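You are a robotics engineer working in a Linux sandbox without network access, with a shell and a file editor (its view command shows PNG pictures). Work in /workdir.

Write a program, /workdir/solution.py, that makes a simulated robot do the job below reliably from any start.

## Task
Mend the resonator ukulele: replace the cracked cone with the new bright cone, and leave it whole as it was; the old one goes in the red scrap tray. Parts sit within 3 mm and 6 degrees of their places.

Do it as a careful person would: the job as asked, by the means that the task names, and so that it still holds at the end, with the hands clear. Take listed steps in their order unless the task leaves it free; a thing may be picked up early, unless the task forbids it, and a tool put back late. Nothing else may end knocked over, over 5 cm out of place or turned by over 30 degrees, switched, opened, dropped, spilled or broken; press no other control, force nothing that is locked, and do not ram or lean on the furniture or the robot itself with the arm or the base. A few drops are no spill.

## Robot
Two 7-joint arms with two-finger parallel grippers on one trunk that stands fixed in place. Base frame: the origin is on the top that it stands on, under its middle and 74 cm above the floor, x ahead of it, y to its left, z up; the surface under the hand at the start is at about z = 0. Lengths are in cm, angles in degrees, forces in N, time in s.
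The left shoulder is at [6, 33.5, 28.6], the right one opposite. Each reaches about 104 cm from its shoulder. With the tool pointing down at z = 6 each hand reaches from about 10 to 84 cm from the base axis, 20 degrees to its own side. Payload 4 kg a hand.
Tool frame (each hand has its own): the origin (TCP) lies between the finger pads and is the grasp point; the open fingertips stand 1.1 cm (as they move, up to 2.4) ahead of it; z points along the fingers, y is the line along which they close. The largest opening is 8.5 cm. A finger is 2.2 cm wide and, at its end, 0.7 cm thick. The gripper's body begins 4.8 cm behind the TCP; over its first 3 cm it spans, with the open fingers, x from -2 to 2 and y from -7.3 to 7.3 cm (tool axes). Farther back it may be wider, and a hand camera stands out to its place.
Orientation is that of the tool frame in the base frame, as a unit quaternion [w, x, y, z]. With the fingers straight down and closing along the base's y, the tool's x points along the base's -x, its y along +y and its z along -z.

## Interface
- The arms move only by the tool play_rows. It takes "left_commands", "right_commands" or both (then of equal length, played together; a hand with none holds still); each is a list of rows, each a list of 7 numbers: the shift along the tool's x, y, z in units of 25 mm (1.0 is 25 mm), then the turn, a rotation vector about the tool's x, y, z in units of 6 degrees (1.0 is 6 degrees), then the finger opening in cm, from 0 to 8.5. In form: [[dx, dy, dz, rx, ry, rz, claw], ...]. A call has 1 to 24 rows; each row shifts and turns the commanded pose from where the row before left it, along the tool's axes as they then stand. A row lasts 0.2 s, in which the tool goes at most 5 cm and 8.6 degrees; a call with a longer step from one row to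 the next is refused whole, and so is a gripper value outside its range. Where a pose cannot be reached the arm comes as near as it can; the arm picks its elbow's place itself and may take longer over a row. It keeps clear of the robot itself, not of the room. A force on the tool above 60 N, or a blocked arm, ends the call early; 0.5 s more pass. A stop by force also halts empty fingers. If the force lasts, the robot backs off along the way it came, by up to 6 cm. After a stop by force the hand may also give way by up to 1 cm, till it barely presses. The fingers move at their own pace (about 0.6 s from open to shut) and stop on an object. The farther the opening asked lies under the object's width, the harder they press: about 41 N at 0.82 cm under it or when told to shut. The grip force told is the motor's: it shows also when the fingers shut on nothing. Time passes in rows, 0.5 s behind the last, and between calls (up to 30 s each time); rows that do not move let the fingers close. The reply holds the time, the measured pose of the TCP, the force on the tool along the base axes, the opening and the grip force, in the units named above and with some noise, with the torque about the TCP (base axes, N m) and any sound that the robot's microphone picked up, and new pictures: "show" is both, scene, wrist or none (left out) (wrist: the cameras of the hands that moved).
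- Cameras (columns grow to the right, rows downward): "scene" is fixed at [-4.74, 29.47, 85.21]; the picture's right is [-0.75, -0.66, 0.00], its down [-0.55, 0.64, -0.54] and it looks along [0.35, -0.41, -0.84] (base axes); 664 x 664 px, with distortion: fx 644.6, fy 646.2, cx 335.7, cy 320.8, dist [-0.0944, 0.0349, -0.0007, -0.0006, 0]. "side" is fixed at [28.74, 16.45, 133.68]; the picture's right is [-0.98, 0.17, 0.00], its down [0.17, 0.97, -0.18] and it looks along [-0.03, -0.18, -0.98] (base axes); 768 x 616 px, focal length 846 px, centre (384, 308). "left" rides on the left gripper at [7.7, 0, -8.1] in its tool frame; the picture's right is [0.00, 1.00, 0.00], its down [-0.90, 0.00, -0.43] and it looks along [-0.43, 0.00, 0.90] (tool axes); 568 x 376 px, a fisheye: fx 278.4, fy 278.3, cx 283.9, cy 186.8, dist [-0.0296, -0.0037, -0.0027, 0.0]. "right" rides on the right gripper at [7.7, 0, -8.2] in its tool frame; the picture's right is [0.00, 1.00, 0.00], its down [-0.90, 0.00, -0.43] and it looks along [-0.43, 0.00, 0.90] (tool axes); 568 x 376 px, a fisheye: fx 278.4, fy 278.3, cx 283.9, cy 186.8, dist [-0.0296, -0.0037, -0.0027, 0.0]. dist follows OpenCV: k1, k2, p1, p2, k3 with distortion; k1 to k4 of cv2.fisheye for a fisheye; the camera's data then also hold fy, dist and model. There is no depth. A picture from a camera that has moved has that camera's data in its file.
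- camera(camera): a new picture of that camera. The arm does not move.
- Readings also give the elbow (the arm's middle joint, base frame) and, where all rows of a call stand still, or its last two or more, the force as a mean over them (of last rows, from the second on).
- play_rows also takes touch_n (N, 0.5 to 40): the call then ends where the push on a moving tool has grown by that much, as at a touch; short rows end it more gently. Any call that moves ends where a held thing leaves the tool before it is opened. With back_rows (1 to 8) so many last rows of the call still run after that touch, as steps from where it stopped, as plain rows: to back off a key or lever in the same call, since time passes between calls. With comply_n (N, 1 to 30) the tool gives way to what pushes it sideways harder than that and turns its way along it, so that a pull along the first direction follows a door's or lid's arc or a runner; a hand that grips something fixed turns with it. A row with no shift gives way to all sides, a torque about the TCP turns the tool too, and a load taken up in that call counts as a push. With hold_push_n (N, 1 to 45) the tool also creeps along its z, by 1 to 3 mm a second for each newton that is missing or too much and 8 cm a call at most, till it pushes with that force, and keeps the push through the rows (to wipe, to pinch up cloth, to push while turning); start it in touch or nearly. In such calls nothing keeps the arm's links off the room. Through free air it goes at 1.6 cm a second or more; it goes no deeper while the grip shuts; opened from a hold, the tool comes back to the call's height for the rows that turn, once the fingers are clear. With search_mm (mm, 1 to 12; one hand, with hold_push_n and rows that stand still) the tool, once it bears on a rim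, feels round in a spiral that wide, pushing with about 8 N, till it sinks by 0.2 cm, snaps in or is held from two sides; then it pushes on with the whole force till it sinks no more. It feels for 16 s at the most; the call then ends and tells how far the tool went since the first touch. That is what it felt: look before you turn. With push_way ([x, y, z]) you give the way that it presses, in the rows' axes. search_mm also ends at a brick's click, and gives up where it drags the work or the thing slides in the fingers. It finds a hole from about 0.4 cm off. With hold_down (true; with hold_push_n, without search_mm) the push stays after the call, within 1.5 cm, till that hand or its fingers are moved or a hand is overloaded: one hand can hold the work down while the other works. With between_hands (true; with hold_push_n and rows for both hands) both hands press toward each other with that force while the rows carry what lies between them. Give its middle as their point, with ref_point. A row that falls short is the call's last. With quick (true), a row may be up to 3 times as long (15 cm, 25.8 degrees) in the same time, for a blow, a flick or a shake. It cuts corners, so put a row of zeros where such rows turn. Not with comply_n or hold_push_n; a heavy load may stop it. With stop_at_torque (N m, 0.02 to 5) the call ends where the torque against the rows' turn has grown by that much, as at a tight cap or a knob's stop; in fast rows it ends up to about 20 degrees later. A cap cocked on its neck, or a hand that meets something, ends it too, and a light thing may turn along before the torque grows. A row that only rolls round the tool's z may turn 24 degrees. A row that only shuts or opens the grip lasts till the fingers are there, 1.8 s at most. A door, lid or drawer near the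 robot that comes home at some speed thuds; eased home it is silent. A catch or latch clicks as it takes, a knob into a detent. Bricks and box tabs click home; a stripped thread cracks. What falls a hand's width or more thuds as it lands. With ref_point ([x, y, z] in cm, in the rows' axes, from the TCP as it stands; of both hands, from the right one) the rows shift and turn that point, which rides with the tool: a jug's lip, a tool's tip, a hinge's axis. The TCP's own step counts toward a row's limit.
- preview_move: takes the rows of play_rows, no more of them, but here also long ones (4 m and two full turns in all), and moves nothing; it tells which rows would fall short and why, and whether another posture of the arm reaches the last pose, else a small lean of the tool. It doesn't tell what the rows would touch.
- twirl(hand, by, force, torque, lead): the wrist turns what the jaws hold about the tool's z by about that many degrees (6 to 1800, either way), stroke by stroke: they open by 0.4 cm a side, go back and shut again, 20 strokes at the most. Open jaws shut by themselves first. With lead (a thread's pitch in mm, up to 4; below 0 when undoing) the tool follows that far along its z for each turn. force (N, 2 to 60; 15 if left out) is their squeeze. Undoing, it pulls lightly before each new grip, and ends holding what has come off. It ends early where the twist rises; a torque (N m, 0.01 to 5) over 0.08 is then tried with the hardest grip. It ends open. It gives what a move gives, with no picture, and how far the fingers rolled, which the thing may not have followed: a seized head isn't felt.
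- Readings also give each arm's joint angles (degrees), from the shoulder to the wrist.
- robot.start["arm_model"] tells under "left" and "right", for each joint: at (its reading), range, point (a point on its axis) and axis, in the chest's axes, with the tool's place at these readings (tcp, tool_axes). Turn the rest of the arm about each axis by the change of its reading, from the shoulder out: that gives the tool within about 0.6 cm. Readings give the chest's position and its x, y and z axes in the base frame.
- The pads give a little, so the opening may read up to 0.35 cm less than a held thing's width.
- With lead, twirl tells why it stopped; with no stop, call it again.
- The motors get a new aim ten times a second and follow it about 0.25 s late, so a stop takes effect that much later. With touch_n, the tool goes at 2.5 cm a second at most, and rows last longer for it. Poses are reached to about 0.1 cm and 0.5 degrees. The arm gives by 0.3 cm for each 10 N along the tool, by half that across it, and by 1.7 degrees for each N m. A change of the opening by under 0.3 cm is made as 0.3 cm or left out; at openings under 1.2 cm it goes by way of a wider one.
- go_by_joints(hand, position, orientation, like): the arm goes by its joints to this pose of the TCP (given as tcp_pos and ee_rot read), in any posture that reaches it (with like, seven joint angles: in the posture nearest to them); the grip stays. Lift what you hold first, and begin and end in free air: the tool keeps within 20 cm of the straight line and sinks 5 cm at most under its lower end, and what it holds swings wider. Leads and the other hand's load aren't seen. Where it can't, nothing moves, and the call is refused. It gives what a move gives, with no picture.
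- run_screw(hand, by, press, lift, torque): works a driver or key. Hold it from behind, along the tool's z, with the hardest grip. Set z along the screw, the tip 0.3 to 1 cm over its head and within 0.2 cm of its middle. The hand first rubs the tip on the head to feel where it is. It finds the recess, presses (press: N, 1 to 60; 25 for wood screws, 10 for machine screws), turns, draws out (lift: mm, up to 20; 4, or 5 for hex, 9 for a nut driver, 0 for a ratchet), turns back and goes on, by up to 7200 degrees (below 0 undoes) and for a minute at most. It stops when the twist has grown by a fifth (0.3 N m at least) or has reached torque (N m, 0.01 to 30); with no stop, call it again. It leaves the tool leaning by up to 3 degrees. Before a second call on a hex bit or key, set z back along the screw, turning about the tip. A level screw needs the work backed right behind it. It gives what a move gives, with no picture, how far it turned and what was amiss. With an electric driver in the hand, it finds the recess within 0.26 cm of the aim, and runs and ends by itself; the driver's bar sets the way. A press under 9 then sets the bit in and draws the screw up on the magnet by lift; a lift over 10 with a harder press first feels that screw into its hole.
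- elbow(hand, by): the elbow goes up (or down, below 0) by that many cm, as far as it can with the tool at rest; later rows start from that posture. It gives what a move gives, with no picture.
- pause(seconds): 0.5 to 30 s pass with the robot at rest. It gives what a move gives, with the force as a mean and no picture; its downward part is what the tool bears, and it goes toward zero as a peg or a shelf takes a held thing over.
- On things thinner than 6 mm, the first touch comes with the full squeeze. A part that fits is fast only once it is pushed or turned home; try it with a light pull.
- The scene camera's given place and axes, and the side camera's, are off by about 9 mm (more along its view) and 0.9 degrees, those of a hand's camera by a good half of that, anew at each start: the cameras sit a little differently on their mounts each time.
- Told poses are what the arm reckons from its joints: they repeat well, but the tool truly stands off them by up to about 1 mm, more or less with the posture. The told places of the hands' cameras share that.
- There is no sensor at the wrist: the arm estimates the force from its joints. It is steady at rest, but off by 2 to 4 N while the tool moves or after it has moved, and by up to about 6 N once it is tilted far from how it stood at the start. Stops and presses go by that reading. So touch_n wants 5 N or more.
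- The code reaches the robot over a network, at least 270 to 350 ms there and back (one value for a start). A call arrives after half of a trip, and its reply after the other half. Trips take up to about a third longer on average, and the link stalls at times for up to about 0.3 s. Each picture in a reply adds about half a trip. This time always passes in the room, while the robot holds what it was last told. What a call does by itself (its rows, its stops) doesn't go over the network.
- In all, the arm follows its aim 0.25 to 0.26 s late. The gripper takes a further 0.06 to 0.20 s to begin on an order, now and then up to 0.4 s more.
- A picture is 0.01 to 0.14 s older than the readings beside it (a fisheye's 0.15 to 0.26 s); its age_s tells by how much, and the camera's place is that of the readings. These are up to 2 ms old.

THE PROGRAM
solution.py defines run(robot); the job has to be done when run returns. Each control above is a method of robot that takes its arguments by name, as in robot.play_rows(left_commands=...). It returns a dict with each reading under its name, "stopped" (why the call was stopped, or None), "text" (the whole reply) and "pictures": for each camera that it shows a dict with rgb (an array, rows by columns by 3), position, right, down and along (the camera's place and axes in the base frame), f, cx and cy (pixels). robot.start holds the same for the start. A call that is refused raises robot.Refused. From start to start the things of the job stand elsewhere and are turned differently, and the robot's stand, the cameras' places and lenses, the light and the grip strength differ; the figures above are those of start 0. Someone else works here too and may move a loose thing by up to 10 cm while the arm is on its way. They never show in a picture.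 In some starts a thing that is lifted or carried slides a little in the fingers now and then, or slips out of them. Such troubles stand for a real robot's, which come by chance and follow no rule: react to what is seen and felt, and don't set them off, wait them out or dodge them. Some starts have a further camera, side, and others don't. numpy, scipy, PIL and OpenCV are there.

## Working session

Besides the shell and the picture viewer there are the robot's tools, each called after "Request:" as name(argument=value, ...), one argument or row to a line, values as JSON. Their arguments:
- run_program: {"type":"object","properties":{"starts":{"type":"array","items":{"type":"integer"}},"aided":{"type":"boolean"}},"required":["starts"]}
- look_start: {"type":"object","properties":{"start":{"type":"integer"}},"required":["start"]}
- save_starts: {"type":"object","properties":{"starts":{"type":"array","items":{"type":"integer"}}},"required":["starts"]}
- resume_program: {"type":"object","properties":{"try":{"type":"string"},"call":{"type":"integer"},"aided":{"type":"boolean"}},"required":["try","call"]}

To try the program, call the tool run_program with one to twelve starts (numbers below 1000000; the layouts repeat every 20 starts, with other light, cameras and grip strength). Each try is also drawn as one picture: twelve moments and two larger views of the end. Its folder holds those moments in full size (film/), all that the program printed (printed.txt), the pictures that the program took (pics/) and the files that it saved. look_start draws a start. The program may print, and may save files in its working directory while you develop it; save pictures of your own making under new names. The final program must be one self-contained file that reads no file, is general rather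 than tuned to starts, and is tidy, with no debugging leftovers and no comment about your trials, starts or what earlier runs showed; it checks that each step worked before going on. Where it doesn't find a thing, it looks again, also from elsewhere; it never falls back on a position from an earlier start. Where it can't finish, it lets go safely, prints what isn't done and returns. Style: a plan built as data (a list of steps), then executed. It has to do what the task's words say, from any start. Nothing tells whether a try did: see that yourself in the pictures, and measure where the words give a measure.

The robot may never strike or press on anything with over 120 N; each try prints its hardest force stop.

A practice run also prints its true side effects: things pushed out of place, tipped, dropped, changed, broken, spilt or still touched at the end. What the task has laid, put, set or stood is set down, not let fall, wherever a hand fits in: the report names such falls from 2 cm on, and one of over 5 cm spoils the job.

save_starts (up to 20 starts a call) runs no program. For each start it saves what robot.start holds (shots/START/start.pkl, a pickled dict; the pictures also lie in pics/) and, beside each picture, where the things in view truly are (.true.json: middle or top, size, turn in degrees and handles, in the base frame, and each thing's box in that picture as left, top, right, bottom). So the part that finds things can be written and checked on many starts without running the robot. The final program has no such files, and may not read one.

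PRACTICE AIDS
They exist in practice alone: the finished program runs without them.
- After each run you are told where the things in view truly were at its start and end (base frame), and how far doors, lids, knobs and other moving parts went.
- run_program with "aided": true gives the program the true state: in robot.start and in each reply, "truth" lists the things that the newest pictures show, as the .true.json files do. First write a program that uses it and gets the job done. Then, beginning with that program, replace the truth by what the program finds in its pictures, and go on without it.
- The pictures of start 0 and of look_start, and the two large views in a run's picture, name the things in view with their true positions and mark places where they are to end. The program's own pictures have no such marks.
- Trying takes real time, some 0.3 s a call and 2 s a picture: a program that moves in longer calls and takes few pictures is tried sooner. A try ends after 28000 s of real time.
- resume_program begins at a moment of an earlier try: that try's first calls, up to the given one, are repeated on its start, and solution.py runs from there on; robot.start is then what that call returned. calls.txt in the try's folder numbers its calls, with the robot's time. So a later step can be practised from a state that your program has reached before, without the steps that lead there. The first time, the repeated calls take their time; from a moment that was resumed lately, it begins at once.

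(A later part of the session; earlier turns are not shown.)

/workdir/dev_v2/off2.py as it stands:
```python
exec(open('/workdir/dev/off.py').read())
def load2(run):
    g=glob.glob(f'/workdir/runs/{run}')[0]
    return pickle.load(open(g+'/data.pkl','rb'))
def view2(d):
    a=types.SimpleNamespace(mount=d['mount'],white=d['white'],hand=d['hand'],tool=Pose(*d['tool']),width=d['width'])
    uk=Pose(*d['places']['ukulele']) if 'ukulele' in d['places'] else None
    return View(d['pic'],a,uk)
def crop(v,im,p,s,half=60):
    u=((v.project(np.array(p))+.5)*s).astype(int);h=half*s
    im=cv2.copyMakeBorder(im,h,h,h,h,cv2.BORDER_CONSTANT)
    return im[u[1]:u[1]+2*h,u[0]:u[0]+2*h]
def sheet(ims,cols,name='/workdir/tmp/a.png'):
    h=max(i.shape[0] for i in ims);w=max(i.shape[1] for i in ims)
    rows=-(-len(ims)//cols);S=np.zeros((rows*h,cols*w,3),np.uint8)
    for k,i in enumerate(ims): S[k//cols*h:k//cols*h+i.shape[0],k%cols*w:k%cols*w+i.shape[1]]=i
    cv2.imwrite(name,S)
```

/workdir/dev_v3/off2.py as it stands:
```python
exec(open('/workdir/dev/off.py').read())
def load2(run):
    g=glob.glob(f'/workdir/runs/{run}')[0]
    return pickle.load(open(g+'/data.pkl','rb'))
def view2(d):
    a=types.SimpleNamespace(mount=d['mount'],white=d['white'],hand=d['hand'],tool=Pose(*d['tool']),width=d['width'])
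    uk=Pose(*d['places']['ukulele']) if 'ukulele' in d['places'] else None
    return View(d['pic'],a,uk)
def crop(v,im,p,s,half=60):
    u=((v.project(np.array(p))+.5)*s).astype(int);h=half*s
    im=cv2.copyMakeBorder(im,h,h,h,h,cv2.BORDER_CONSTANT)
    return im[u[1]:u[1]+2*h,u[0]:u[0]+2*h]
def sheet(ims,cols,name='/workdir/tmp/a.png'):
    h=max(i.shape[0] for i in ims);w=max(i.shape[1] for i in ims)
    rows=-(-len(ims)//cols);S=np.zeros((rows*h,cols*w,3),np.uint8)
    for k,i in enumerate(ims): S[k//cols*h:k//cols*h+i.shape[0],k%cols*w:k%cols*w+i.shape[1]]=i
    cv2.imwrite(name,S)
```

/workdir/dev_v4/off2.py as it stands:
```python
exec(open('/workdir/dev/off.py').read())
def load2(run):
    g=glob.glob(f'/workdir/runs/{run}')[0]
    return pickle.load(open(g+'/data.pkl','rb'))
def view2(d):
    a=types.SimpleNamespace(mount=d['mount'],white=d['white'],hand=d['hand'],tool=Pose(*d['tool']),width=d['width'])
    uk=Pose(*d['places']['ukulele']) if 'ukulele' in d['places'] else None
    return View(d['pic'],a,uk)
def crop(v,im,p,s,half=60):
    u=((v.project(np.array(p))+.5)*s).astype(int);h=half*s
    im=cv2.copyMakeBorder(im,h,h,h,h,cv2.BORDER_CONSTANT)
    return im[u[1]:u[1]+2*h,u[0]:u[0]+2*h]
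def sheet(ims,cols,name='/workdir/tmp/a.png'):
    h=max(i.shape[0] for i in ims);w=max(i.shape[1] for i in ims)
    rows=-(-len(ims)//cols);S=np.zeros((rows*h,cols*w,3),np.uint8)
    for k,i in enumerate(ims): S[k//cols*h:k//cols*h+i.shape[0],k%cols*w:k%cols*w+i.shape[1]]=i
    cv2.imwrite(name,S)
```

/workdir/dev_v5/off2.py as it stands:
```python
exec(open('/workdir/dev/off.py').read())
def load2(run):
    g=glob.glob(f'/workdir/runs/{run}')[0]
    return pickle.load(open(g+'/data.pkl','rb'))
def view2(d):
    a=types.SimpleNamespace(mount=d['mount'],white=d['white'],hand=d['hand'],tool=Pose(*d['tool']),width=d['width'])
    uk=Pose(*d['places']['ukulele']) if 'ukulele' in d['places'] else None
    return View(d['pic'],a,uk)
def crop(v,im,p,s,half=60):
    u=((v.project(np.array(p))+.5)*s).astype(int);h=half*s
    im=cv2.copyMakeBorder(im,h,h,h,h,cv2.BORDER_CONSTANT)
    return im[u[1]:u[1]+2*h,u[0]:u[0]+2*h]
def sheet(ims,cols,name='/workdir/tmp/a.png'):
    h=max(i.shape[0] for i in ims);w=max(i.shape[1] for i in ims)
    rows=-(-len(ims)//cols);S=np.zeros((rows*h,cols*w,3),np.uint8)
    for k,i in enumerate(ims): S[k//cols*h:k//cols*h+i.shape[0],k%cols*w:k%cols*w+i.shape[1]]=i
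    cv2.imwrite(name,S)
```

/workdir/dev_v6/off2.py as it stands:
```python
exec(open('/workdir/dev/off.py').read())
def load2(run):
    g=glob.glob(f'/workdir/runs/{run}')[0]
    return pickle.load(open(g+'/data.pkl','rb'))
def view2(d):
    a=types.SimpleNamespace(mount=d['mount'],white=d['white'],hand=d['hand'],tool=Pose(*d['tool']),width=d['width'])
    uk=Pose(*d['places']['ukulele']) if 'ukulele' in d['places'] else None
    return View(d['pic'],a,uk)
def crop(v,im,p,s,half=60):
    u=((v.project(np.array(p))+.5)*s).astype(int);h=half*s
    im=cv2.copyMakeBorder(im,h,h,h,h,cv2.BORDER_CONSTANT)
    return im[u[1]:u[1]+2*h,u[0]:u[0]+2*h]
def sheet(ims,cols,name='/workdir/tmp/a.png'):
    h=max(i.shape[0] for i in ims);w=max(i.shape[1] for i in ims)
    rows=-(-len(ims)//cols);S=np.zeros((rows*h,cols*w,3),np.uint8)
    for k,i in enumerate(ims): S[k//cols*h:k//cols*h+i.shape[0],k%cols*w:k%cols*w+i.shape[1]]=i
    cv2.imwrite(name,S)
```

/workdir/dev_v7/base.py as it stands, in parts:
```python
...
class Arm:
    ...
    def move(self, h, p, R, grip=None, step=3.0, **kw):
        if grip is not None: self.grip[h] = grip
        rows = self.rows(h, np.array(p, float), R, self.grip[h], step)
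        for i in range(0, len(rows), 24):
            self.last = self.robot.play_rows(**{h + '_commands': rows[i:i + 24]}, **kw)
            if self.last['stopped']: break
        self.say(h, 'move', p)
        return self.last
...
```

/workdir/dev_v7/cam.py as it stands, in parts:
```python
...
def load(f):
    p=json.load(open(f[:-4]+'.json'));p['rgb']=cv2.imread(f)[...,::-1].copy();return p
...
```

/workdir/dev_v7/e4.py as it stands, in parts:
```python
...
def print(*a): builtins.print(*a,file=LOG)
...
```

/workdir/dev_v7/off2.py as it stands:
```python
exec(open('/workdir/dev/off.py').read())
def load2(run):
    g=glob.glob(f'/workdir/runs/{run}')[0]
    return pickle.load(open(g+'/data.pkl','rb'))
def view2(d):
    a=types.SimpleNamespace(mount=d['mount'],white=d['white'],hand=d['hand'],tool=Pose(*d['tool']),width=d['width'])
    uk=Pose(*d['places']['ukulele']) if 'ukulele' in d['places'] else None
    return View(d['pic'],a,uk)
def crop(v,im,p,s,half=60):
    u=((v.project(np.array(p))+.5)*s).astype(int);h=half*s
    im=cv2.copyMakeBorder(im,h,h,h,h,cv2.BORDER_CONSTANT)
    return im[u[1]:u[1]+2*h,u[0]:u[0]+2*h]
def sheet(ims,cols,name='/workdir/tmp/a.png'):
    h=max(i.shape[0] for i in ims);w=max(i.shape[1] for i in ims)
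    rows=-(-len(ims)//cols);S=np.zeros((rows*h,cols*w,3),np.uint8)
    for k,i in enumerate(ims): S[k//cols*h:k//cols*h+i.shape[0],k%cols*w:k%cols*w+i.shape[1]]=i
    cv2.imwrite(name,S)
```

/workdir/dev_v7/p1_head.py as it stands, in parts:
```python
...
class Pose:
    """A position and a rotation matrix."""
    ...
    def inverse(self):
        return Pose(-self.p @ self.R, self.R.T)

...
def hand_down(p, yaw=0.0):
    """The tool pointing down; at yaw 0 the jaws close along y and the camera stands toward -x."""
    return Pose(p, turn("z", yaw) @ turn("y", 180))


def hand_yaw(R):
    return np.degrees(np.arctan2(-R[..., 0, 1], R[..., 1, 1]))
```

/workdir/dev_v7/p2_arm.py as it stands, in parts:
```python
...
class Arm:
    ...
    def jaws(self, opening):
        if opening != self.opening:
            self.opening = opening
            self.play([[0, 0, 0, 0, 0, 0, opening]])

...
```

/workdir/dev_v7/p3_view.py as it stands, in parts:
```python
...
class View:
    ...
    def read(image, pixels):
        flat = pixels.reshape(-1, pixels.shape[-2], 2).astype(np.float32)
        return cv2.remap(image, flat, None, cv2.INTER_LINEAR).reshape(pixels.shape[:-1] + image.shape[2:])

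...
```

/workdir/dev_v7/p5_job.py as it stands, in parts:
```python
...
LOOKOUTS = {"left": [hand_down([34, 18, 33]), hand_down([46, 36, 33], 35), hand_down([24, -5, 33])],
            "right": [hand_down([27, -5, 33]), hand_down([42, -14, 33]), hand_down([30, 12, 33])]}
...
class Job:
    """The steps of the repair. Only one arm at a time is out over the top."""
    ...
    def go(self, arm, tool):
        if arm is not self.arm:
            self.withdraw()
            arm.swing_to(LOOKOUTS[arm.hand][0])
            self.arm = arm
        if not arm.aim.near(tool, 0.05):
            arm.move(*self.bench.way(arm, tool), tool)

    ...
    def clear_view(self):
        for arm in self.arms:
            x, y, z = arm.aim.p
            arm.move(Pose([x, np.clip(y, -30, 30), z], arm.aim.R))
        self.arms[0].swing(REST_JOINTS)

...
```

Request:
run_program(
  starts=[500,501,502,503,504,505,506,507,508,509,510,511],
)

```text
start 500: the program ran to its end; ended at 461 s after 241 calls; force stops 0; side effects: none; picture: runs/051_start500/film.png
truly, at the start (base frame, cm): bright cone middle [27.3, 16.5, 1.6], turned -90.0 degrees; bridge biscuit middle [39.8, -4.5, 7.2], turned -90.0 degrees; cover plate middle [39.8, -4.5, 7.4], turned -90.0 degrees; cracked cone middle [39.8, -4.5, 5.0], turned -90.0 degrees; red scrap tray top [31.3, -28.0, 0.4], turned 90.0 degrees; resonator ukulele middle [39.8, 14.5, 3.5], turned -90.0 degrees; ukulele leaflet middle [62.6, 2.9, 13.3], turned -91.0 degrees; red scrap tray middle [31.3, -28.0, 1.0], turned -90.0 degrees
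truly, at the end (base frame, cm): bright cone middle [39.7, -4.5, 5.0], turned -84.0 degrees; bridge biscuit middle [39.7, -4.6, 7.2], turned -90.0 degrees; cover plate middle [39.7, -4.5, 7.4], turned -90.0 degrees; cracked cone middle [31.3, -28.0, 2.0], turned -105.0 degrees; red scrap tray top [31.3, -28.0, 0.4], turned 90.0 degrees
done: clear the view
done: adjust the hand cameras on the cover plate
done: find the things and the free room
done: lift off the cover plate
done: lift off the biscuit
done: lay the cracked cone in the red tray
done: set the bright cone in the well
setback (set the biscuit on the cone): the biscuit slipped out of the fingers
done: recover from the setback
done: set the biscuit on the cone
done: put the cover plate back
done: press the cover plate home
done: take the hands away

start 501: the program ran to its end; ended at 393 s after 218 calls; force stops 0; side effects: none; picture: runs/051_start501/film.png
truly, at the start (base frame, cm): bright cone middle [27.3, 11.5, 1.6], turned -90.0 degrees; bridge biscuit middle [39.8, -9.5, 7.2], turned -90.0 degrees; cover plate middle [39.8, -9.5, 7.4], turned -90.0 degrees; cracked cone middle [39.8, -9.5, 5.0], turned -90.0 degrees; red scrap tray top [31.3, -33.0, 0.4], turned 90.0 degrees; ukulele leaflet middle [61.7, 3.9, 13.3], turned -89.0 degrees; resonator ukulele middle [39.8, 9.5, 3.5], turned -90.0 degrees; red scrap tray middle [31.3, -33.0, 1.0], turned -90.0 degrees
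truly, at the end (base frame, cm): bright cone middle [39.7, -9.4, 5.0], turned -90.0 degrees; bridge biscuit middle [39.7, -9.5, 7.2], turned -90.0 degrees; cover plate middle [39.8, -9.5, 7.4], turned -90.0 degrees; cracked cone middle [31.3, -33.0, 2.0], turned -90.0 degrees; red scrap tray top [31.3, -33.0, 0.4], turned 90.0 degrees
done: clear the view
done: adjust the hand cameras on the cover plate
done: find the things and the free room
done: lift off the cover plate
done: lift off the biscuit
done: lay the cracked cone in the red tray
done: set the bright cone in the well
done: set the biscuit on the cone
done: put the cover plate back
done: press the cover plate home
done: take the hands away

start 502: the program ran to its end; ended at 438 s after 226 calls; force stops 0; side effects: none; picture: runs/051_start502/film.png
truly, at the start (base frame, cm): bright cone middle [22.3, 11.5, 1.6], turned -90.0 degrees; bridge biscuit middle [34.8, -9.5, 7.2], turned -90.0 degrees; cover plate middle [34.8, -9.5, 7.4], turned -90.0 degrees; cracked cone middle [34.8, -9.5, 5.0], turned -90.0 degrees; red scrap tray top [26.3, -33.0, 0.4], turned 90.0 degrees; red scrap tray middle [26.3, -33.0, 1.0], turned -90.0 degrees; ukulele leaflet middle [57.0, -2.9, 13.3], turned -89.0 degrees; resonator ukulele middle [34.8, 9.5, 3.5], turned -90.0 degrees
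truly, at the end (base frame, cm): bright cone middle [34.7, -9.4, 5.0], turned -90.0 degrees; bridge biscuit middle [34.7, -9.4, 7.2], turned -90.0 degrees; cover plate middle [34.8, -9.5, 7.4], turned -90.0 degrees; cracked cone middle [26.4, -33.3, 2.0], turned -90.0 degrees; red scrap tray top [26.3, -33.0, 0.4], turned 90.0 degrees
done: clear the view
done: adjust the hand cameras on the cover plate
done: find the things and the free room
done: lift off the cover plate
done: lift off the biscuit
done: lay the cracked cone in the red tray
done: set the bright cone in the well
done: set the biscuit on the cone
done: put the cover plate back
done: press the cover plate home
done: take the hands away

start 503: the program ran to its end; ended at 415 s after 220 calls; force stops 0; side effects: none; picture: runs/051_start503/film.png
truly, at the start (base frame, cm): bright cone middle [27.3, 16.5, 1.6], turned -90.0 degrees; bridge biscuit middle [39.8, -4.5, 7.2], turned -90.0 degrees; cover plate middle [39.8, -4.5, 7.4], turned -90.0 degrees; cracked cone middle [39.8, -4.5, 5.0], turned -90.0 degrees; red scrap tray top [31.3, -28.0, 0.4], turned 90.0 degrees; resonator ukulele middle [39.8, 14.5, 3.5], turned -90.0 degrees; ukulele leaflet middle [62.4, -1.4, 13.3], turned -91.0 degrees; red scrap tray middle [31.3, -28.0, 1.0], turned -90.0 degrees
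truly, at the end (base frame, cm): bright cone middle [39.8, -4.6, 5.0], turned -83.0 degrees; bridge biscuit middle [39.8, -4.6, 7.2], turned -90.0 degrees; cover plate middle [39.8, -4.5, 7.4], turned -91.0 degrees; cracked cone middle [31.3, -28.3, 2.0], turned -105.0 degrees; red scrap tray top [31.3, -28.0, 0.4], turned 90.0 degrees
done: clear the view
done: adjust the hand cameras on the cover plate
done: find the things and the free room
done: lift off the cover plate
done: lift off the biscuit
done: lay the cracked cone in the red tray
done: set the bright cone in the well
done: set the biscuit on the cone
done: put the cover plate back
done: press the cover plate home
done: take the hands away

start 504: the program ran to its end; ended at 404 s after 221 calls; force stops 0; side effects: none; picture: runs/051_start504/film.png
truly, at the start (base frame, cm): bright cone middle [27.3, 16.5, 1.6], turned -90.0 degrees; bridge biscuit middle [39.8, -4.5, 7.2], turned -90.0 degrees; cover plate middle [39.8, -4.5, 7.4], turned -90.0 degrees; cracked cone middle [39.8, -4.5, 5.0], turned -90.0 degrees; red scrap tray top [31.3, -28.0, 0.4], turned 90.0 degrees; resonator ukulele middle [39.8, 14.5, 3.5], turned -90.0 degrees; ukulele leaflet middle [62.4, -0.4, 13.3], turned -93.0 degrees; red scrap tray middle [31.3, -28.0, 1.0], turned -90.0 degrees
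truly, at the end (base frame, cm): bright cone middle [39.8, -4.5, 5.0], turned -90.0 degrees; bridge biscuit middle [39.8, -4.4, 7.2], turned -90.0 degrees; cover plate middle [39.8, -4.5, 7.4], turned -90.0 degrees; cracked cone middle [31.3, -28.1, 2.0], turned -90.0 degrees; red scrap tray top [31.3, -28.0, 0.4], turned 90.0 degrees
done: clear the view
done: adjust the hand cameras on the cover plate
done: find the things and the free room
done: lift off the cover plate
done: lift off the biscuit
done: lay the cracked cone in the red tray
done: set the bright cone in the well
done: set the biscuit on the cone
done: put the cover plate back
done: press the cover plate home
done: take the hands away

start 505: the program ran to its end; ended at 471 s after 242 calls; force stops 0; side effects: none; picture: runs/051_start505/film.png
truly, at the start (base frame, cm): bright cone middle [27.3, 16.5, 1.6], turned -90.0 degrees; bridge biscuit middle [39.8, -4.5, 7.2], turned -90.0 degrees; cover plate middle [39.8, -4.5, 7.4], turned -90.0 degrees; cracked cone middle [39.8, -4.5, 5.0], turned -90.0 degrees; red scrap tray top [31.3, -28.0, 0.4], turned 90.0 degrees; red scrap tray middle [31.3, -28.0, 1.0], turned -90.0 degrees; resonator ukulele middle [39.8, 14.5, 3.5], turned -90.0 degrees; ukulele leaflet middle [62.4, 3.5, 13.3], turned -90.0 degrees
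truly, at the end (base frame, cm): bright cone middle [39.8, -4.7, 5.0], turned -91.0 degrees; bridge biscuit middle [39.8, -4.6, 7.2], turned -90.0 degrees; cover plate middle [39.8, -4.5, 7.4], turned -90.0 degrees; cracked cone middle [31.7, -28.0, 2.0], turned -105.0 degrees; red scrap tray top [31.3, -28.0, 0.4], turned 90.0 degrees
done: clear the view
done: adjust the hand cameras on the cover plate
done: find the things and the free room
done: lift off the cover plate
done: lift off the biscuit
done: lay the cracked cone in the red tray
done: set the bright cone in the well
done: set the biscuit on the cone
done: put the cover plate back
done: press the cover plate home
done: take the hands away

start 506: the program ran to its end; ended at 444 s after 236 calls; force stops 0; side effects: none; picture: runs/051_start506/film.png
truly, at the start (base frame, cm): bright cone middle [17.3, 16.5, 1.6], turned -90.0 degrees; bridge biscuit middle [29.8, -4.5, 7.2], turned -90.0 degrees; cover plate middle [29.8, -4.5, 7.4], turned -90.0 degrees; cracked cone middle [29.8, -4.5, 5.0], turned -90.0 degrees; red scrap tray top [21.3, -28.0, 0.4], turned 90.0 degrees; ukulele leaflet middle [53.2, 2.1, 13.3], turned -91.0 degrees; resonator ukulele middle [29.8, 14.5, 3.5], turned -90.0 degrees; red scrap tray middle [21.3, -28.0, 1.0], turned -90.0 degrees
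truly, at the end (base frame, cm): bright cone middle [29.8, -4.4, 5.0], turned -91.0 degrees; bridge biscuit middle [29.8, -4.4, 7.2], turned -91.0 degrees; cover plate middle [29.8, -4.4, 7.4], turned -90.0 degrees; cracked cone middle [21.3, -28.0, 2.0], turned -89.0 degrees; red scrap tray top [21.3, -28.0, 0.4], turned 90.0 degrees
done: clear the view
done: adjust the hand cameras on the cover plate
done: find the things and the free room
done: lift off the cover plate
done: lift off the biscuit
done: lay the cracked cone in the red tray
done: set the bright cone in the well
done: set the biscuit on the cone
done: put the cover plate back
done: press the cover plate home
done: take the hands away

start 507: the program ran to its end; ended at 394 s after 219 calls; force stops 0; side effects: none; picture: runs/051_start507/film.png
truly, at the start (base frame, cm): bright cone middle [27.3, 16.5, 1.6], turned -90.0 degrees; bridge biscuit middle [39.8, -4.5, 7.2], turned -90.0 degrees; cover plate middle [39.8, -4.5, 7.4], turned -90.0 degrees; cracked cone middle [39.8, -4.5, 5.0], turned -90.0 degrees; red scrap tray top [31.3, -28.0, 0.4], turned 90.0 degrees; ukulele leaflet middle [61.5, -10.4, 13.3], turned -90.0 degrees; red scrap tray middle [31.3, -28.0, 1.0], turned -90.0 degrees; resonator ukulele middle [39.8, 14.5, 3.5], turned -90.0 degrees
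truly, at the end (base frame, cm): bright cone middle [39.8, -4.5, 5.0], turned -90.0 degrees; bridge biscuit middle [39.8, -4.5, 7.2], turned -90.0 degrees; cover plate middle [39.8, -4.5, 7.4], turned -90.0 degrees; cracked cone middle [31.3, -28.0, 2.0], turned -84.0 degrees; red scrap tray top [31.3, -28.0, 0.4], turned 90.0 degrees
done: clear the view
done: adjust the hand cameras on the cover plate
done: find the things and the free room
done: lift off the cover plate
done: lift off the biscuit
done: lay the cracked cone in the red tray
done: set the bright cone in the well
done: set the biscuit on the cone
done: put the cover plate back
done: press the cover plate home
done: take the hands away

start 508: the program ran to its end; ended at 394 s after 219 calls; force stops 0; side effects: none; picture: runs/051_start508/film.png
truly, at the start (base frame, cm): bright cone middle [27.3, 16.5, 1.6], turned -90.0 degrees; bridge biscuit middle [39.8, -4.5, 7.2], turned -90.0 degrees; cover plate middle [39.8, -4.5, 7.4], turned -90.0 degrees; cracked cone middle [39.8, -4.5, 5.0], turned -90.0 degrees; red scrap tray top [31.3, -28.0, 0.4], turned 90.0 degrees; resonator ukulele middle [39.8, 14.5, 3.5], turned -90.0 degrees; ukulele leaflet middle [62.0, -4.0, 13.3], turned -89.0 degrees; red scrap tray middle [31.3, -28.0, 1.0], turned -90.0 degrees
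truly, at the end (base frame, cm): bright cone middle [39.8, -4.5, 5.0], turned -90.0 degrees; bridge biscuit middle [39.9, -4.5, 7.2], turned -90.0 degrees; cover plate middle [39.8, -4.5, 7.4], turned -90.0 degrees; cracked cone middle [31.4, -28.0, 2.0], turned -90.0 degrees; red scrap tray top [31.3, -28.0, 0.4], turned 90.0 degrees
done: clear the view
done: adjust the hand cameras on the cover plate
done: find the things and the free room
done: lift off the cover plate
done: lift off the biscuit
done: lay the cracked cone in the red tray
done: set the bright cone in the well
done: set the biscuit on the cone
done: put the cover plate back
done: press the cover plate home
done: take the hands away

start 509: the program ran to its end; ended at 395 s after 222 calls; force stops 0; side effects: none; picture: runs/051_start509/film.png
truly, at the start (base frame, cm): bright cone middle [22.3, 11.5, 1.6], turned -90.0 degrees; bridge biscuit middle [34.8, -9.5, 7.2], turned -90.0 degrees; cover plate middle [34.8, -9.5, 7.4], turned -90.0 degrees; cracked cone middle [34.8, -9.5, 5.0], turned -90.0 degrees; red scrap tray top [26.3, -33.0, 0.4], turned 90.0 degrees; ukulele leaflet middle [57.2, -2.4, 13.3], turned -92.0 degrees; resonator ukulele middle [34.8, 9.5, 3.5], turned -90.0 degrees; red scrap tray middle [26.3, -33.0, 1.0], turned -90.0 degrees
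truly, at the end (base frame, cm): bright cone middle [34.8, -9.5, 5.0], turned -90.0 degrees; bridge biscuit middle [34.8, -9.5, 7.2], turned -90.0 degrees; cover plate middle [34.8, -9.5, 7.4], turned -90.0 degrees; cracked cone middle [26.3, -33.0, 2.0], turned -88.0 degrees; red scrap tray top [26.3, -33.0, 0.4], turned 90.0 degrees
done: clear the view
done: adjust the hand cameras on the cover plate
done: find the things and the free room
done: lift off the cover plate
done: lift off the biscuit
done: lay the cracked cone in the red tray
done: set the bright cone in the well
done: set the biscuit on the cone
done: put the cover plate back
done: press the cover plate home
done: take the hands away

start 510: the program ran to its end; ended at 611 s after 299 calls; force stops 0; side effects: none; picture: runs/051_start510/film.png
truly, at the start (base frame, cm): bright cone middle [17.3, 11.5, 1.6], turned -90.0 degrees; bridge biscuit middle [29.8, -9.5, 7.2], turned -90.0 degrees; cover plate middle [29.8, -9.5, 7.4], turned -90.0 degrees; cracked cone middle [29.8, -9.5, 5.0], turned -90.0 degrees; red scrap tray top [21.3, -33.0, 0.4], turned 90.0 degrees; ukulele leaflet middle [53.3, -1.6, 13.3], turned -91.0 degrees; resonator ukulele middle [29.8, 9.5, 3.5], turned -90.0 degrees; red scrap tray middle [21.3, -33.0, 1.0], turned -90.0 degrees
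truly, at the end (base frame, cm): bright cone middle [29.8, -9.5, 5.0], turned -90.0 degrees; bridge biscuit middle [29.8, -9.5, 7.2], turned -90.0 degrees; cover plate middle [29.8, -9.4, 7.4], turned -90.0 degrees; cracked cone middle [21.4, -33.0, 2.0], turned -43.0 degrees; red scrap tray top [21.3, -33.0, 0.4], turned 90.0 degrees
done: clear the view
done: adjust the hand cameras on the cover plate
done: find the things and the free room
done: lift off the cover plate
done: lift off the biscuit
setback (lay the cracked cone in the red tray): the left hand did not get there: it fell short
done: recover from the setback
setback (lay the cracked cone in the red tray): the left hand did not get there: it fell short
done: recover from the setback
done: lay the cracked cone in the red tray
done: set the bright cone in the well
done: set the biscuit on the cone
done: put the cover plate back
done: press the cover plate home
done: take the hands away

start 511: the program ran to its end; ended at 406 s after 227 calls; force stops 0; side effects: none; picture: runs/051_start511/film.png
truly, at the start (base frame, cm): bright cone middle [17.3, 16.5, 1.6], turned -90.0 degrees; bridge biscuit middle [29.8, -4.5, 7.2], turned -90.0 degrees; cover plate middle [29.8, -4.5, 7.4], turned -90.0 degrees; cracked cone middle [29.8, -4.5, 5.0], turned -90.0 degrees; red scrap tray top [21.3, -28.0, 0.4], turned 90.0 degrees; ukulele leaflet middle [52.8, -7.4, 13.3], turned -91.0 degrees; resonator ukulele middle [29.8, 14.5, 3.5], turned -90.0 degrees; red scrap tray middle [21.3, -28.0, 1.0], turned -90.0 degrees
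truly, at the end (base frame, cm): bright cone middle [29.7, -4.5, 5.0], turned -90.0 degrees; bridge biscuit middle [29.7, -4.5, 7.2], turned -90.0 degrees; cover plate middle [29.8, -4.5, 7.4], turned -90.0 degrees; cracked cone middle [21.3, -28.0, 2.0], turned -90.0 degrees; red scrap tray top [21.3, -28.0, 0.4], turned 90.0 degrees
done: clear the view
done: adjust the hand cameras on the cover plate
done: find the things and the free room
done: lift off the cover plate
done: lift off the biscuit
done: lay the cracked cone in the red tray
done: set the bright cone in the well
done: set the biscuit on the cone
done: put the cover plate back
done: press the cover plate home
done: take the hands away
```

View /workdir/runs/051_start510/film.png

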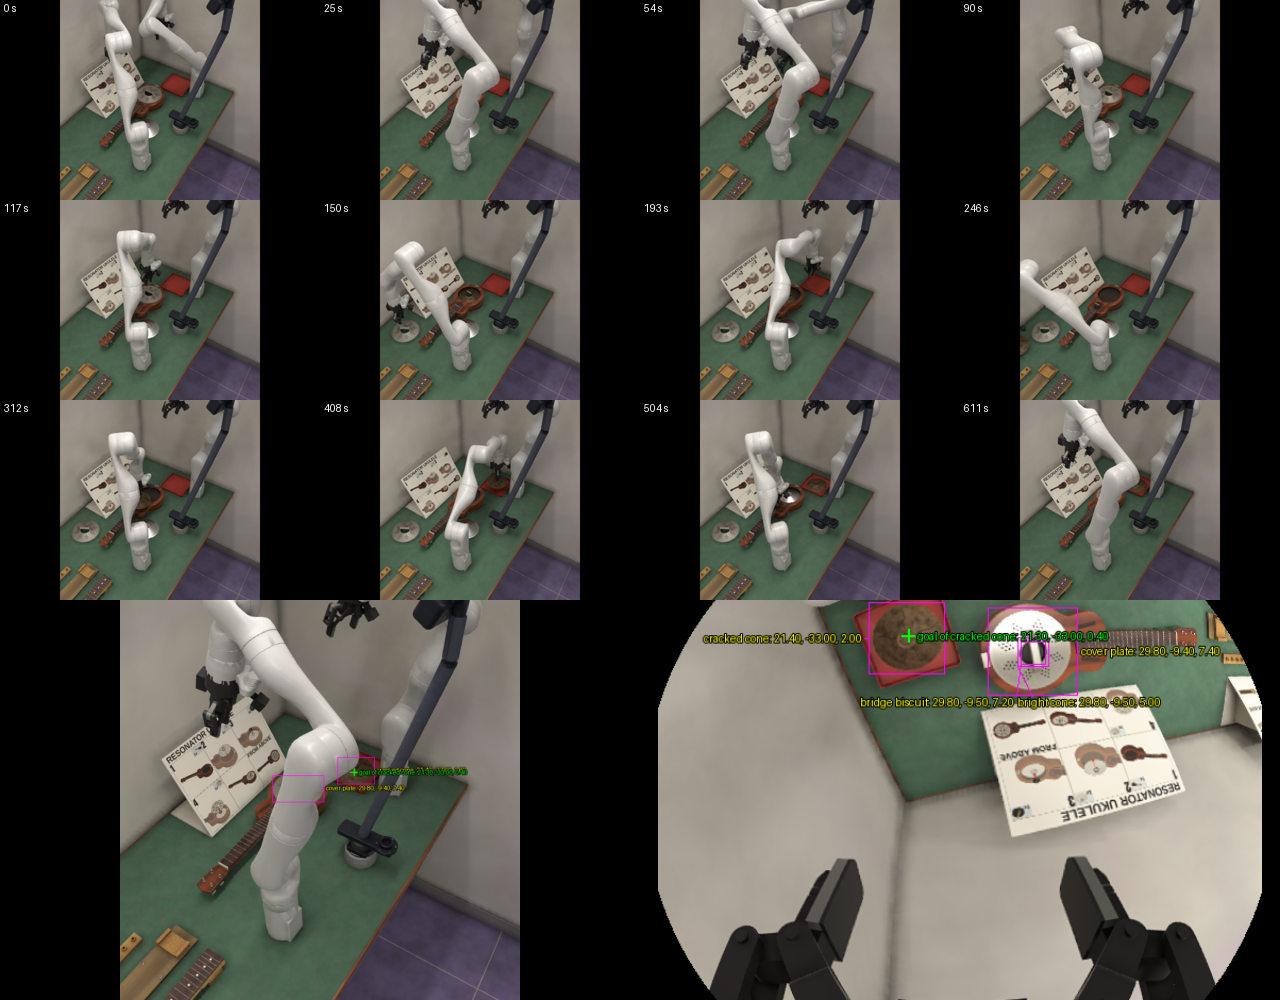

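```bash
cd /workdir && cp solution.py solution_clean_v7.py && ./build.sh hook.py
```

```text
1590 ../solution.py
```

Request:
run_program(
  starts=[510,530],
  aided=true,
)

```text
start 510: the program ran to its end; ended at 444 s after 236 calls; force stops 0; side effects: none; picture: runs/052_start510/film.png
truly, at the start (base frame, cm): bright cone middle [17.3, 11.5, 1.6], turned -90.0 degrees; bridge biscuit middle [29.8, -9.5, 7.2], turned -90.0 degrees; cover plate middle [29.8, -9.5, 7.4], turned -90.0 degrees; cracked cone middle [29.8, -9.5, 5.0], turned -90.0 degrees; red scrap tray top [21.3, -33.0, 0.4], turned 90.0 degrees; ukulele leaflet middle [53.3, -1.6, 13.3], turned -91.0 degrees; resonator ukulele middle [29.8, 9.5, 3.5], turned -90.0 degrees; red scrap tray middle [21.3, -33.0, 1.0], turned -90.0 degrees
truly, at the end (base frame, cm): bright cone middle [29.8, -9.4, 5.0], turned -90.0 degrees; bridge biscuit middle [29.8, -9.3, 7.2], turned -90.0 degrees; cover plate middle [29.7, -9.4, 7.4], turned -90.0 degrees; cracked cone middle [21.3, -33.0, 2.0], turned -119.0 degrees; red scrap tray top [21.3, -33.0, 0.4], turned 90.0 degrees

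start 530: the program ran to its end; ended at 449 s after 233 calls; force stops 0; side effects: none; picture: runs/052_start530/film.png
truly, at the start (base frame, cm): bright cone middle [17.3, 11.5, 1.6], turned -90.0 degrees; bridge biscuit middle [29.8, -9.5, 7.2], turned -90.0 degrees; cover plate middle [29.8, -9.5, 7.4], turned -90.0 degrees; cracked cone middle [29.8, -9.5, 5.0], turned -90.0 degrees; red scrap tray top [21.3, -33.0, 0.4], turned 90.0 degrees; ukulele leaflet middle [53.3, -1.6, 13.3], turned -91.0 degrees; resonator ukulele middle [29.8, 9.5, 3.5], turned -90.0 degrees; red scrap tray middle [21.3, -33.0, 1.0], turned -90.0 degrees
truly, at the end (base frame, cm): bright cone middle [29.8, -9.5, 5.0], turned -90.0 degrees; bridge biscuit middle [29.9, -9.5, 7.2], turned -90.0 degrees; cover plate middle [29.8, -9.5, 7.4], turned -90.0 degrees; cracked cone middle [21.3, -33.0, 2.0], turned -91.0 degrees; red scrap tray top [21.3, -33.0, 0.4], turned 90.0 degrees
```

```bash
cd /workdir && ls runs/051_start510 runs/051_start510/pics | head -20; sed -n 88,170p runs/051_start510/calls.txt | tr '\n' ';' | sed 's/play_rows/p/g; s/ s / /g'; echo; for s in 510 530; do awk '/SCRAP/{f=1} /SEAT bright/{exit} f' runs/052_start$s/log.txt | grep -E 'choose|release|text' | sed -E 's/ +/ /g' | cut -c1-170; done
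```

```text
runs/051_start510:
calls.txt
film
film.png
pics
printed.txt
solution.py

runs/051_start510/pics:
000_left.json
000_left.png
000_right.json
000_right.png
000_scene.json
000_scene.png
000_side.json
000_side.png
019_right.json
019_right.png
022_right.json
88 182.5 p;89 183.6 p;90 184.8 p;91 187.0 p;92 187.4 camera;93 192.8 p;94 193.2 camera;95 195.6 p;96 195.9 camera;97 200.4 p;98 201.8 p;99 204.1 p;100 204.4 camera;101 206.8 p;102 207.1 camera;103 210.6 p;104 211.0 camera;105 212.3 p;106 214.3 p;107 216.2 p;108 217.8 p;109 218.1 camera;110 224.0 p;111 224.4 camera;112 225.6 p;113 226.8 p;114 233.3 p;115 238.9 p;116 244.6 p;117 244.9 camera;118 246.1 p;119 247.3 p;120 247.7 camera;121 248.9 p;122 251.4 p;123 252.4 p;124 253.8 p;125 255.9 p;126 257.3 p;127 263.2 p;128 268.5 p;129 268.8 camera;130 270.9 p;131 271.3 camera;132 277.6 p;133 283.5 p;134 284.5 p;135 287.0 p;136 287.4 camera;137 290.1 p;138 290.5 camera;139 293.8 p;140 294.1 camera;141 295.5 p;142 297.1 p;143 298.6 p;144 300.2 p;145 300.5 camera;146 306.6 p;147 312.2 p;148 317.7 p;149 323.7 p;150 329.3 p;151 334.1 p;152 334.5 camera;153 335.7 p;154 337.1 p;155 337.5 camera;156 338.7 p;157 341.2 p;158 342.3 p;159 343.7 p;160 345.8 p;161 347.3 p;162 353.3 p;163 358.5 p;164 358.8 camera;165 361.2 p;166 361.6 camera;167 367.8 p;168 373.5 p;169 375.9 p;170 376.2 camera;
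[ 92 187.0] choose left cost 0.6 yaw -15 lean 0 -> [ 21.31 -33.1 0.4 ] tilt 0.0 yaw -30.0 0.1s
[ 96 196.1] choose left cost 0.6 yaw -15 lean 0 -> [ 21.19 -33.02 0.4 ] tilt 0.0 yaw -30.0 0.1s
[117 234.4] release [ 21.19 -33.05 0.4 ] tilt 0.1 yaw -29.9 err [-0.11 -0.06 -0.05] true tilt 0 yaw -29
[ 89 184.2] choose left cost 0.5 yaw -15 lean 0 -> [ 21.4 -33.08 0.4 ] tilt 0.0 yaw -15.1 0.1s
[ 93 193.4] choose left cost 0.5 yaw -30 lean 0 -> [ 21.42 -33.01 0.4 ] tilt 0.0 yaw -0.1 0.1s
[113 229.8] release [ 21.44 -33.1 0.42] tilt 0.2 yaw -0.0 err [ 0.04 0. -0.03] true tilt 0 yaw 0
```

```bash
cd /workdir && cat > tmp/b15.py <<'E'
import json,glob,numpy as np,sys
exec(open('/workdir/dev/off2.py').read())
for f in sorted(glob.glob(sys.argv[1]+'/pics/*_left.json')):
    n=int(f.split('/')[-1][:3])
    if not int(sys.argv[2])<=n<=int(sys.argv[3]): continue
    j=json.load(open(f));R=np.transpose([j['right'],j['down'],j['along']])
    cam=Pose(j['position'],Rotation.from_matrix(R).as_matrix())
    m=Pose([7.7,0,-8.1],Rotation.from_matrix(np.transpose([[0,1,0],[-.9,0,-.43],[-.43,0,.9]])).as_matrix())
    t=cam*m.inverse();print(n,t.p,'yaw %.0f'%hand_yaw(t.R),'z',t.R[:,2])
E
python3 tmp/b15.py runs/051_start510 90 205; echo; python3 tmp/b15.py runs/052_start510 90 125
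```

```text
93 [48.02 34.07 12.67] yaw 30 z [ 0.   -0.01 -1.  ]
99 [29.81 -4.54 18.09] yaw 0 z [-0. -0. -1.]
101 [29.86 -9.54 18.03] yaw 0 z [-0. -0. -1.]
104 [29.65 -9.45 12.31] yaw -0 z [-0. -0. -1.]
116 [29.62  4.04 18.38] yaw -0 z [-0.  0. -1.]
119 [ 23.73 -28.73  13.96] yaw -30 z [ 0.01 -0.   -1.  ]
121 [ 21.13 -33.02  14.08] yaw -30 z [ 0.    0.01 -1.  ]
126 [ 28.43 -14.31  15.85] yaw -15 z [ 0. -0. -1.]
128 [29.71 -9.46 15.89] yaw -15 z [ 0.  0. -1.]
130 [29.58 -9.37 10.37] yaw -15 z [-0. -0. -1.]
136 [29.53 -9.45  9.17] yaw -15 z [ 0.  0. -1.]
138 [ 21.25 -32.97   8.56] yaw -15 z [ 0.  0. -1.]
145 [53.74 52.    6.29] yaw 45 z [ 0.   -0.01 -1.  ]
149 [53.93 51.89  5.5 ] yaw 45 z [ 0.  0. -1.]
159 [ 23.47 -28.61  14.07] yaw -30 z [ 0. -0. -1.]
161 [ 21.18 -32.96  14.03] yaw -30 z [ 0. -0. -1.]
167 [57.41 48.56 12.33] yaw 45 z [-0.  0. -1.]
169 [53.87 52.16 12.37] yaw 45 z [ 0.  0. -1.]
172 [53.96 52.06  6.84] yaw 45 z [-0. -0. -1.]
177 [53.96 52.04  5.68] yaw 45 z [ 0.01  0.   -1.  ]
186 [53.8  52.12  6.82] yaw 46 z [ 0.    0.01 -1.  ]
189 [53.95 51.99  5.55] yaw 45 z [ 0.    0.01 -1.  ]
199 [ 24.05 -28.85  14.36] yaw -30 z [-0. -0. -1.]
201 [ 21.38 -33.08  14.19] yaw -30 z [-0. -0. -1.]

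93 [47.98 33.98 12.57] yaw 30 z [-0.  0. -1.]
99 [29.93 -4.62 17.82] yaw 0 z [-0.  0. -1.]
101 [29.87 -9.56 17.72] yaw 0 z [-0.  0. -1.]
104 [29.67 -9.41 12.38] yaw -0 z [-0.  0. -1.]
116 [29.71  3.96 18.4 ] yaw 0 z [ 0. -0. -1.]
119 [ 24.71 -29.51  14.13] yaw -45 z [-0.  0. -1.]
121 [ 21.26 -33.02  14.08] yaw -45 z [-0. -0. -1.]
```

```bash
cd /workdir && python3 - <<'E'
import pickle,numpy as np
np.set_printoptions(linewidth=200,precision=0,suppress=True)
S=pickle.load(open('runs/052_start510/state.pkl','rb'));r=S['rooms']
print('y:',np.arange(-46,-19,2))
for x in range(2,22,2): print(x,r[x+10,24:51:2])
m=S['start']['arm_model']['right'];print(np.array(m['point'])[:2].round(1).tolist(),S['start']['chest position'])
E
cat dev/p1_head.py dev/p2_things.py dev/p3_view.py dev/p2_arm.py dev/p4_bench.py dev/p5_job.py > solution.py
cat >> solution.py <<'E'

def run(robot):
    np.set_printoptions(precision=2, suppress=True)
    job = Job(robot); job.clear_view(); job.go(job.arms[1], LOOKOUTS["right"][0]); arm = job.arms[0]
    job.go(arm, hand_down([29.7, -9.5, 20])); arm.jaws(3.8)
    job.go(arm, hand_down([24, -30, 16], -45))
    def ok(goal):
        s = arm.aim.inverse() * goal
        r = robot.preview_move(left_commands=[[*map(float, s.p / 2.5), *map(float, Rotation.from_matrix(s.R).as_rotvec(degrees=True) / 6), 3.8]])
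        return r['text']
    print(ok(hand_down([21.2, -33, 5], -15)))
    print(ok(hand_down([21.2, -33, 5], -45)))
E
```

```text
y: [-46 -44 -42 -40 -38 -36 -34 -32 -30 -28 -26 -24 -22 -20]
2 [0. 0. 0. 0. 0. 0. 0. 0. 0. 0. 0. 0. 0. 0.]
4 [0. 0. 0. 0. 0. 0. 0. 0. 0. 1. 1. 0. 0. 0.]
6 [0. 0. 0. 0. 0. 0. 0. 0. 0. 1. 2. 2. 2. 1.]
8 [0. 0. 0. 0. 0. 0. 0. 0. 0. 1. 3. 4. 4. 3.]
10 [2. 1. 1. 1. 1. 1. 1. 1. 1. 2. 4. 5. 5. 5.]
12 [3. 3. 3. 3. 3. 3. 3. 3. 3. 4. 5. 6. 7. 7.]
14 [3. 5. 5. 5. 5. 5. 5. 5. 5. 5. 6. 8. 9. 9.]
16 [ 3.  5.  7.  7.  7.  7.  7.  7.  7.  7.  8.  9. 11. 11.]
18 [ 3.  5.  7.  9.  9.  9.  9.  9.  9.  9. 10. 11. 12. 13.]
20 [ 3.  5.  7.  9. 11. 11. 11. 11. 11. 11. 12. 13. 14. 15.]
[[6.0, -33.0, -12.8], [5.6, -32.6, 0.0]] [0.0, 0.0, 28.57]
```

Request:
run_program(
  starts=[510],
  aided=true,
)

```text
start 510: the program ran to its end; ended at 58 s after 25 calls; force stops 0; side effects: none; picture: runs/053_start510/film.png
truly, at the start (base frame, cm): bright cone middle [17.3, 11.5, 1.6], turned -90.0 degrees; bridge biscuit middle [29.8, -9.5, 7.2], turned -90.0 degrees; cover plate middle [29.8, -9.5, 7.4], turned -90.0 degrees; cracked cone middle [29.8, -9.5, 5.0], turned -90.0 degrees; red scrap tray top [21.3, -33.0, 0.4], turned 90.0 degrees; ukulele leaflet middle [53.3, -1.6, 13.3], turned -91.0 degrees; resonator ukulele middle [29.8, 9.5, 3.5], turned -90.0 degrees; red scrap tray middle [21.3, -33.0, 1.0], turned -90.0 degrees
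truly, at the end (base frame, cm): bright cone middle [17.3, 11.5, 1.6], turned -90.0 degrees; bridge biscuit middle [29.8, -9.5, 7.2], turned -90.0 degrees; cover plate middle [29.8, -9.5, 7.4], turned -90.0 degrees; cracked cone middle [29.8, -9.5, 5.0], turned -90.0 degrees; red scrap tray top [21.3, -33.0, 0.4], turned 90.0 degrees; red scrap tray middle [21.3, -33.0, 1.0], turned -90.0 degrees; resonator ukulele middle [29.8, 9.5, 3.5], turned -90.0 degrees; ukulele leaflet middle [53.3, -1.6, 13.3], turned -91.0 degrees
every row is in reach
every row is in reach
```

```bash
cd /workdir && cat > solution.py <<'E'
def run(robot):
    print(robot.start['text'][:1500])
E
```

```text
(no output)
```

Request:
resume_program(
  try="051_start510",
  call=113,
  aided=true,
)

```text
start 510: the program ran to its end; ended at 227 s after 0 calls; force stops 0; side effects: uke cone old is still touched; picture: runs/054_start510/film.png
truly, at the start (base frame, cm): bright cone middle [17.3, 11.5, 1.6], turned -90.0 degrees; bridge biscuit middle [29.8, -9.5, 7.2], turned -90.0 degrees; cover plate middle [29.8, -9.5, 7.4], turned -90.0 degrees; cracked cone middle [29.8, -9.5, 5.0], turned -90.0 degrees; red scrap tray top [21.3, -33.0, 0.4], turned 90.0 degrees; ukulele leaflet middle [53.3, -1.6, 13.3], turned -91.0 degrees; resonator ukulele middle [29.8, 9.5, 3.5], turned -90.0 degrees; red scrap tray middle [21.3, -33.0, 1.0], turned -90.0 degrees
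truly, at the end (base frame, cm): bright cone middle [17.3, 11.5, 1.6], turned -90.0 degrees; bridge biscuit middle [29.8, 4.1, 7.6], turned -90.0 degrees; cover plate middle [48.0, 34.1, 2.0], turned -60.0 degrees; cracked cone middle [21.4, -33.0, 5.0], turned -90.0 degrees; red scrap tray top [21.3, -33.0, 0.4], turned 90.0 degrees; red scrap tray middle [21.3, -33.0, 1.0], turned -90.0 degrees; resonator ukulele middle [29.8, 9.6, 3.5], turned -90.0 degrees; ukulele leaflet middle [53.3, -1.6, 13.3], turned -91.0 degrees
t: 226.8
left_tcp_pos: [21.21, -33.05, 8.01]
left_ee_rot: [0.002, 0.131, 0.991, 0.002]
left_contact_force: [0.5, 0.6, -0.1]
left_torque: [0.0, -0.07, 0.09]
left_grip_width: 3.65
left_finger_force: 29.9
left_joint angles: [71.1, 64.8, -19.8, 41.8, 18.8, 75.6, 110.4]
left_elbow: [18.8, -2.81, 46.71]
left hand out of reach, approached as far as the arm can: row 2 (row 2: the arm would meet the robot's body; short by 0.4 cm and 0.0 degrees)
right_tcp_pos: [23.86, -25.77, 58.52]
right_ee_rot: [0.13, 0.129, 0.983, 0.01]
right_contact_force: [0.7, 0.2, -0.2]
right_torque: [-0.08, 0.18, -0.16]
right_grip_width: 8.53
right_finger_force: 0.1
right_joint angles: [-1.4, -18.0, -15.5, 67.9, -0.5, 115.1, 150.8]
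right_elbow: [-7.21, -33.2, 68.51]
left joints allow a turn about the tool's z of: [70.0, 0.0]
chest position: [0.0, 0.0, 28.57]
chest axes: [[1.0, 0.0, 0.0], [0.0, 1.0, 0.0], [0.0, 0.0, 1.0]]
```

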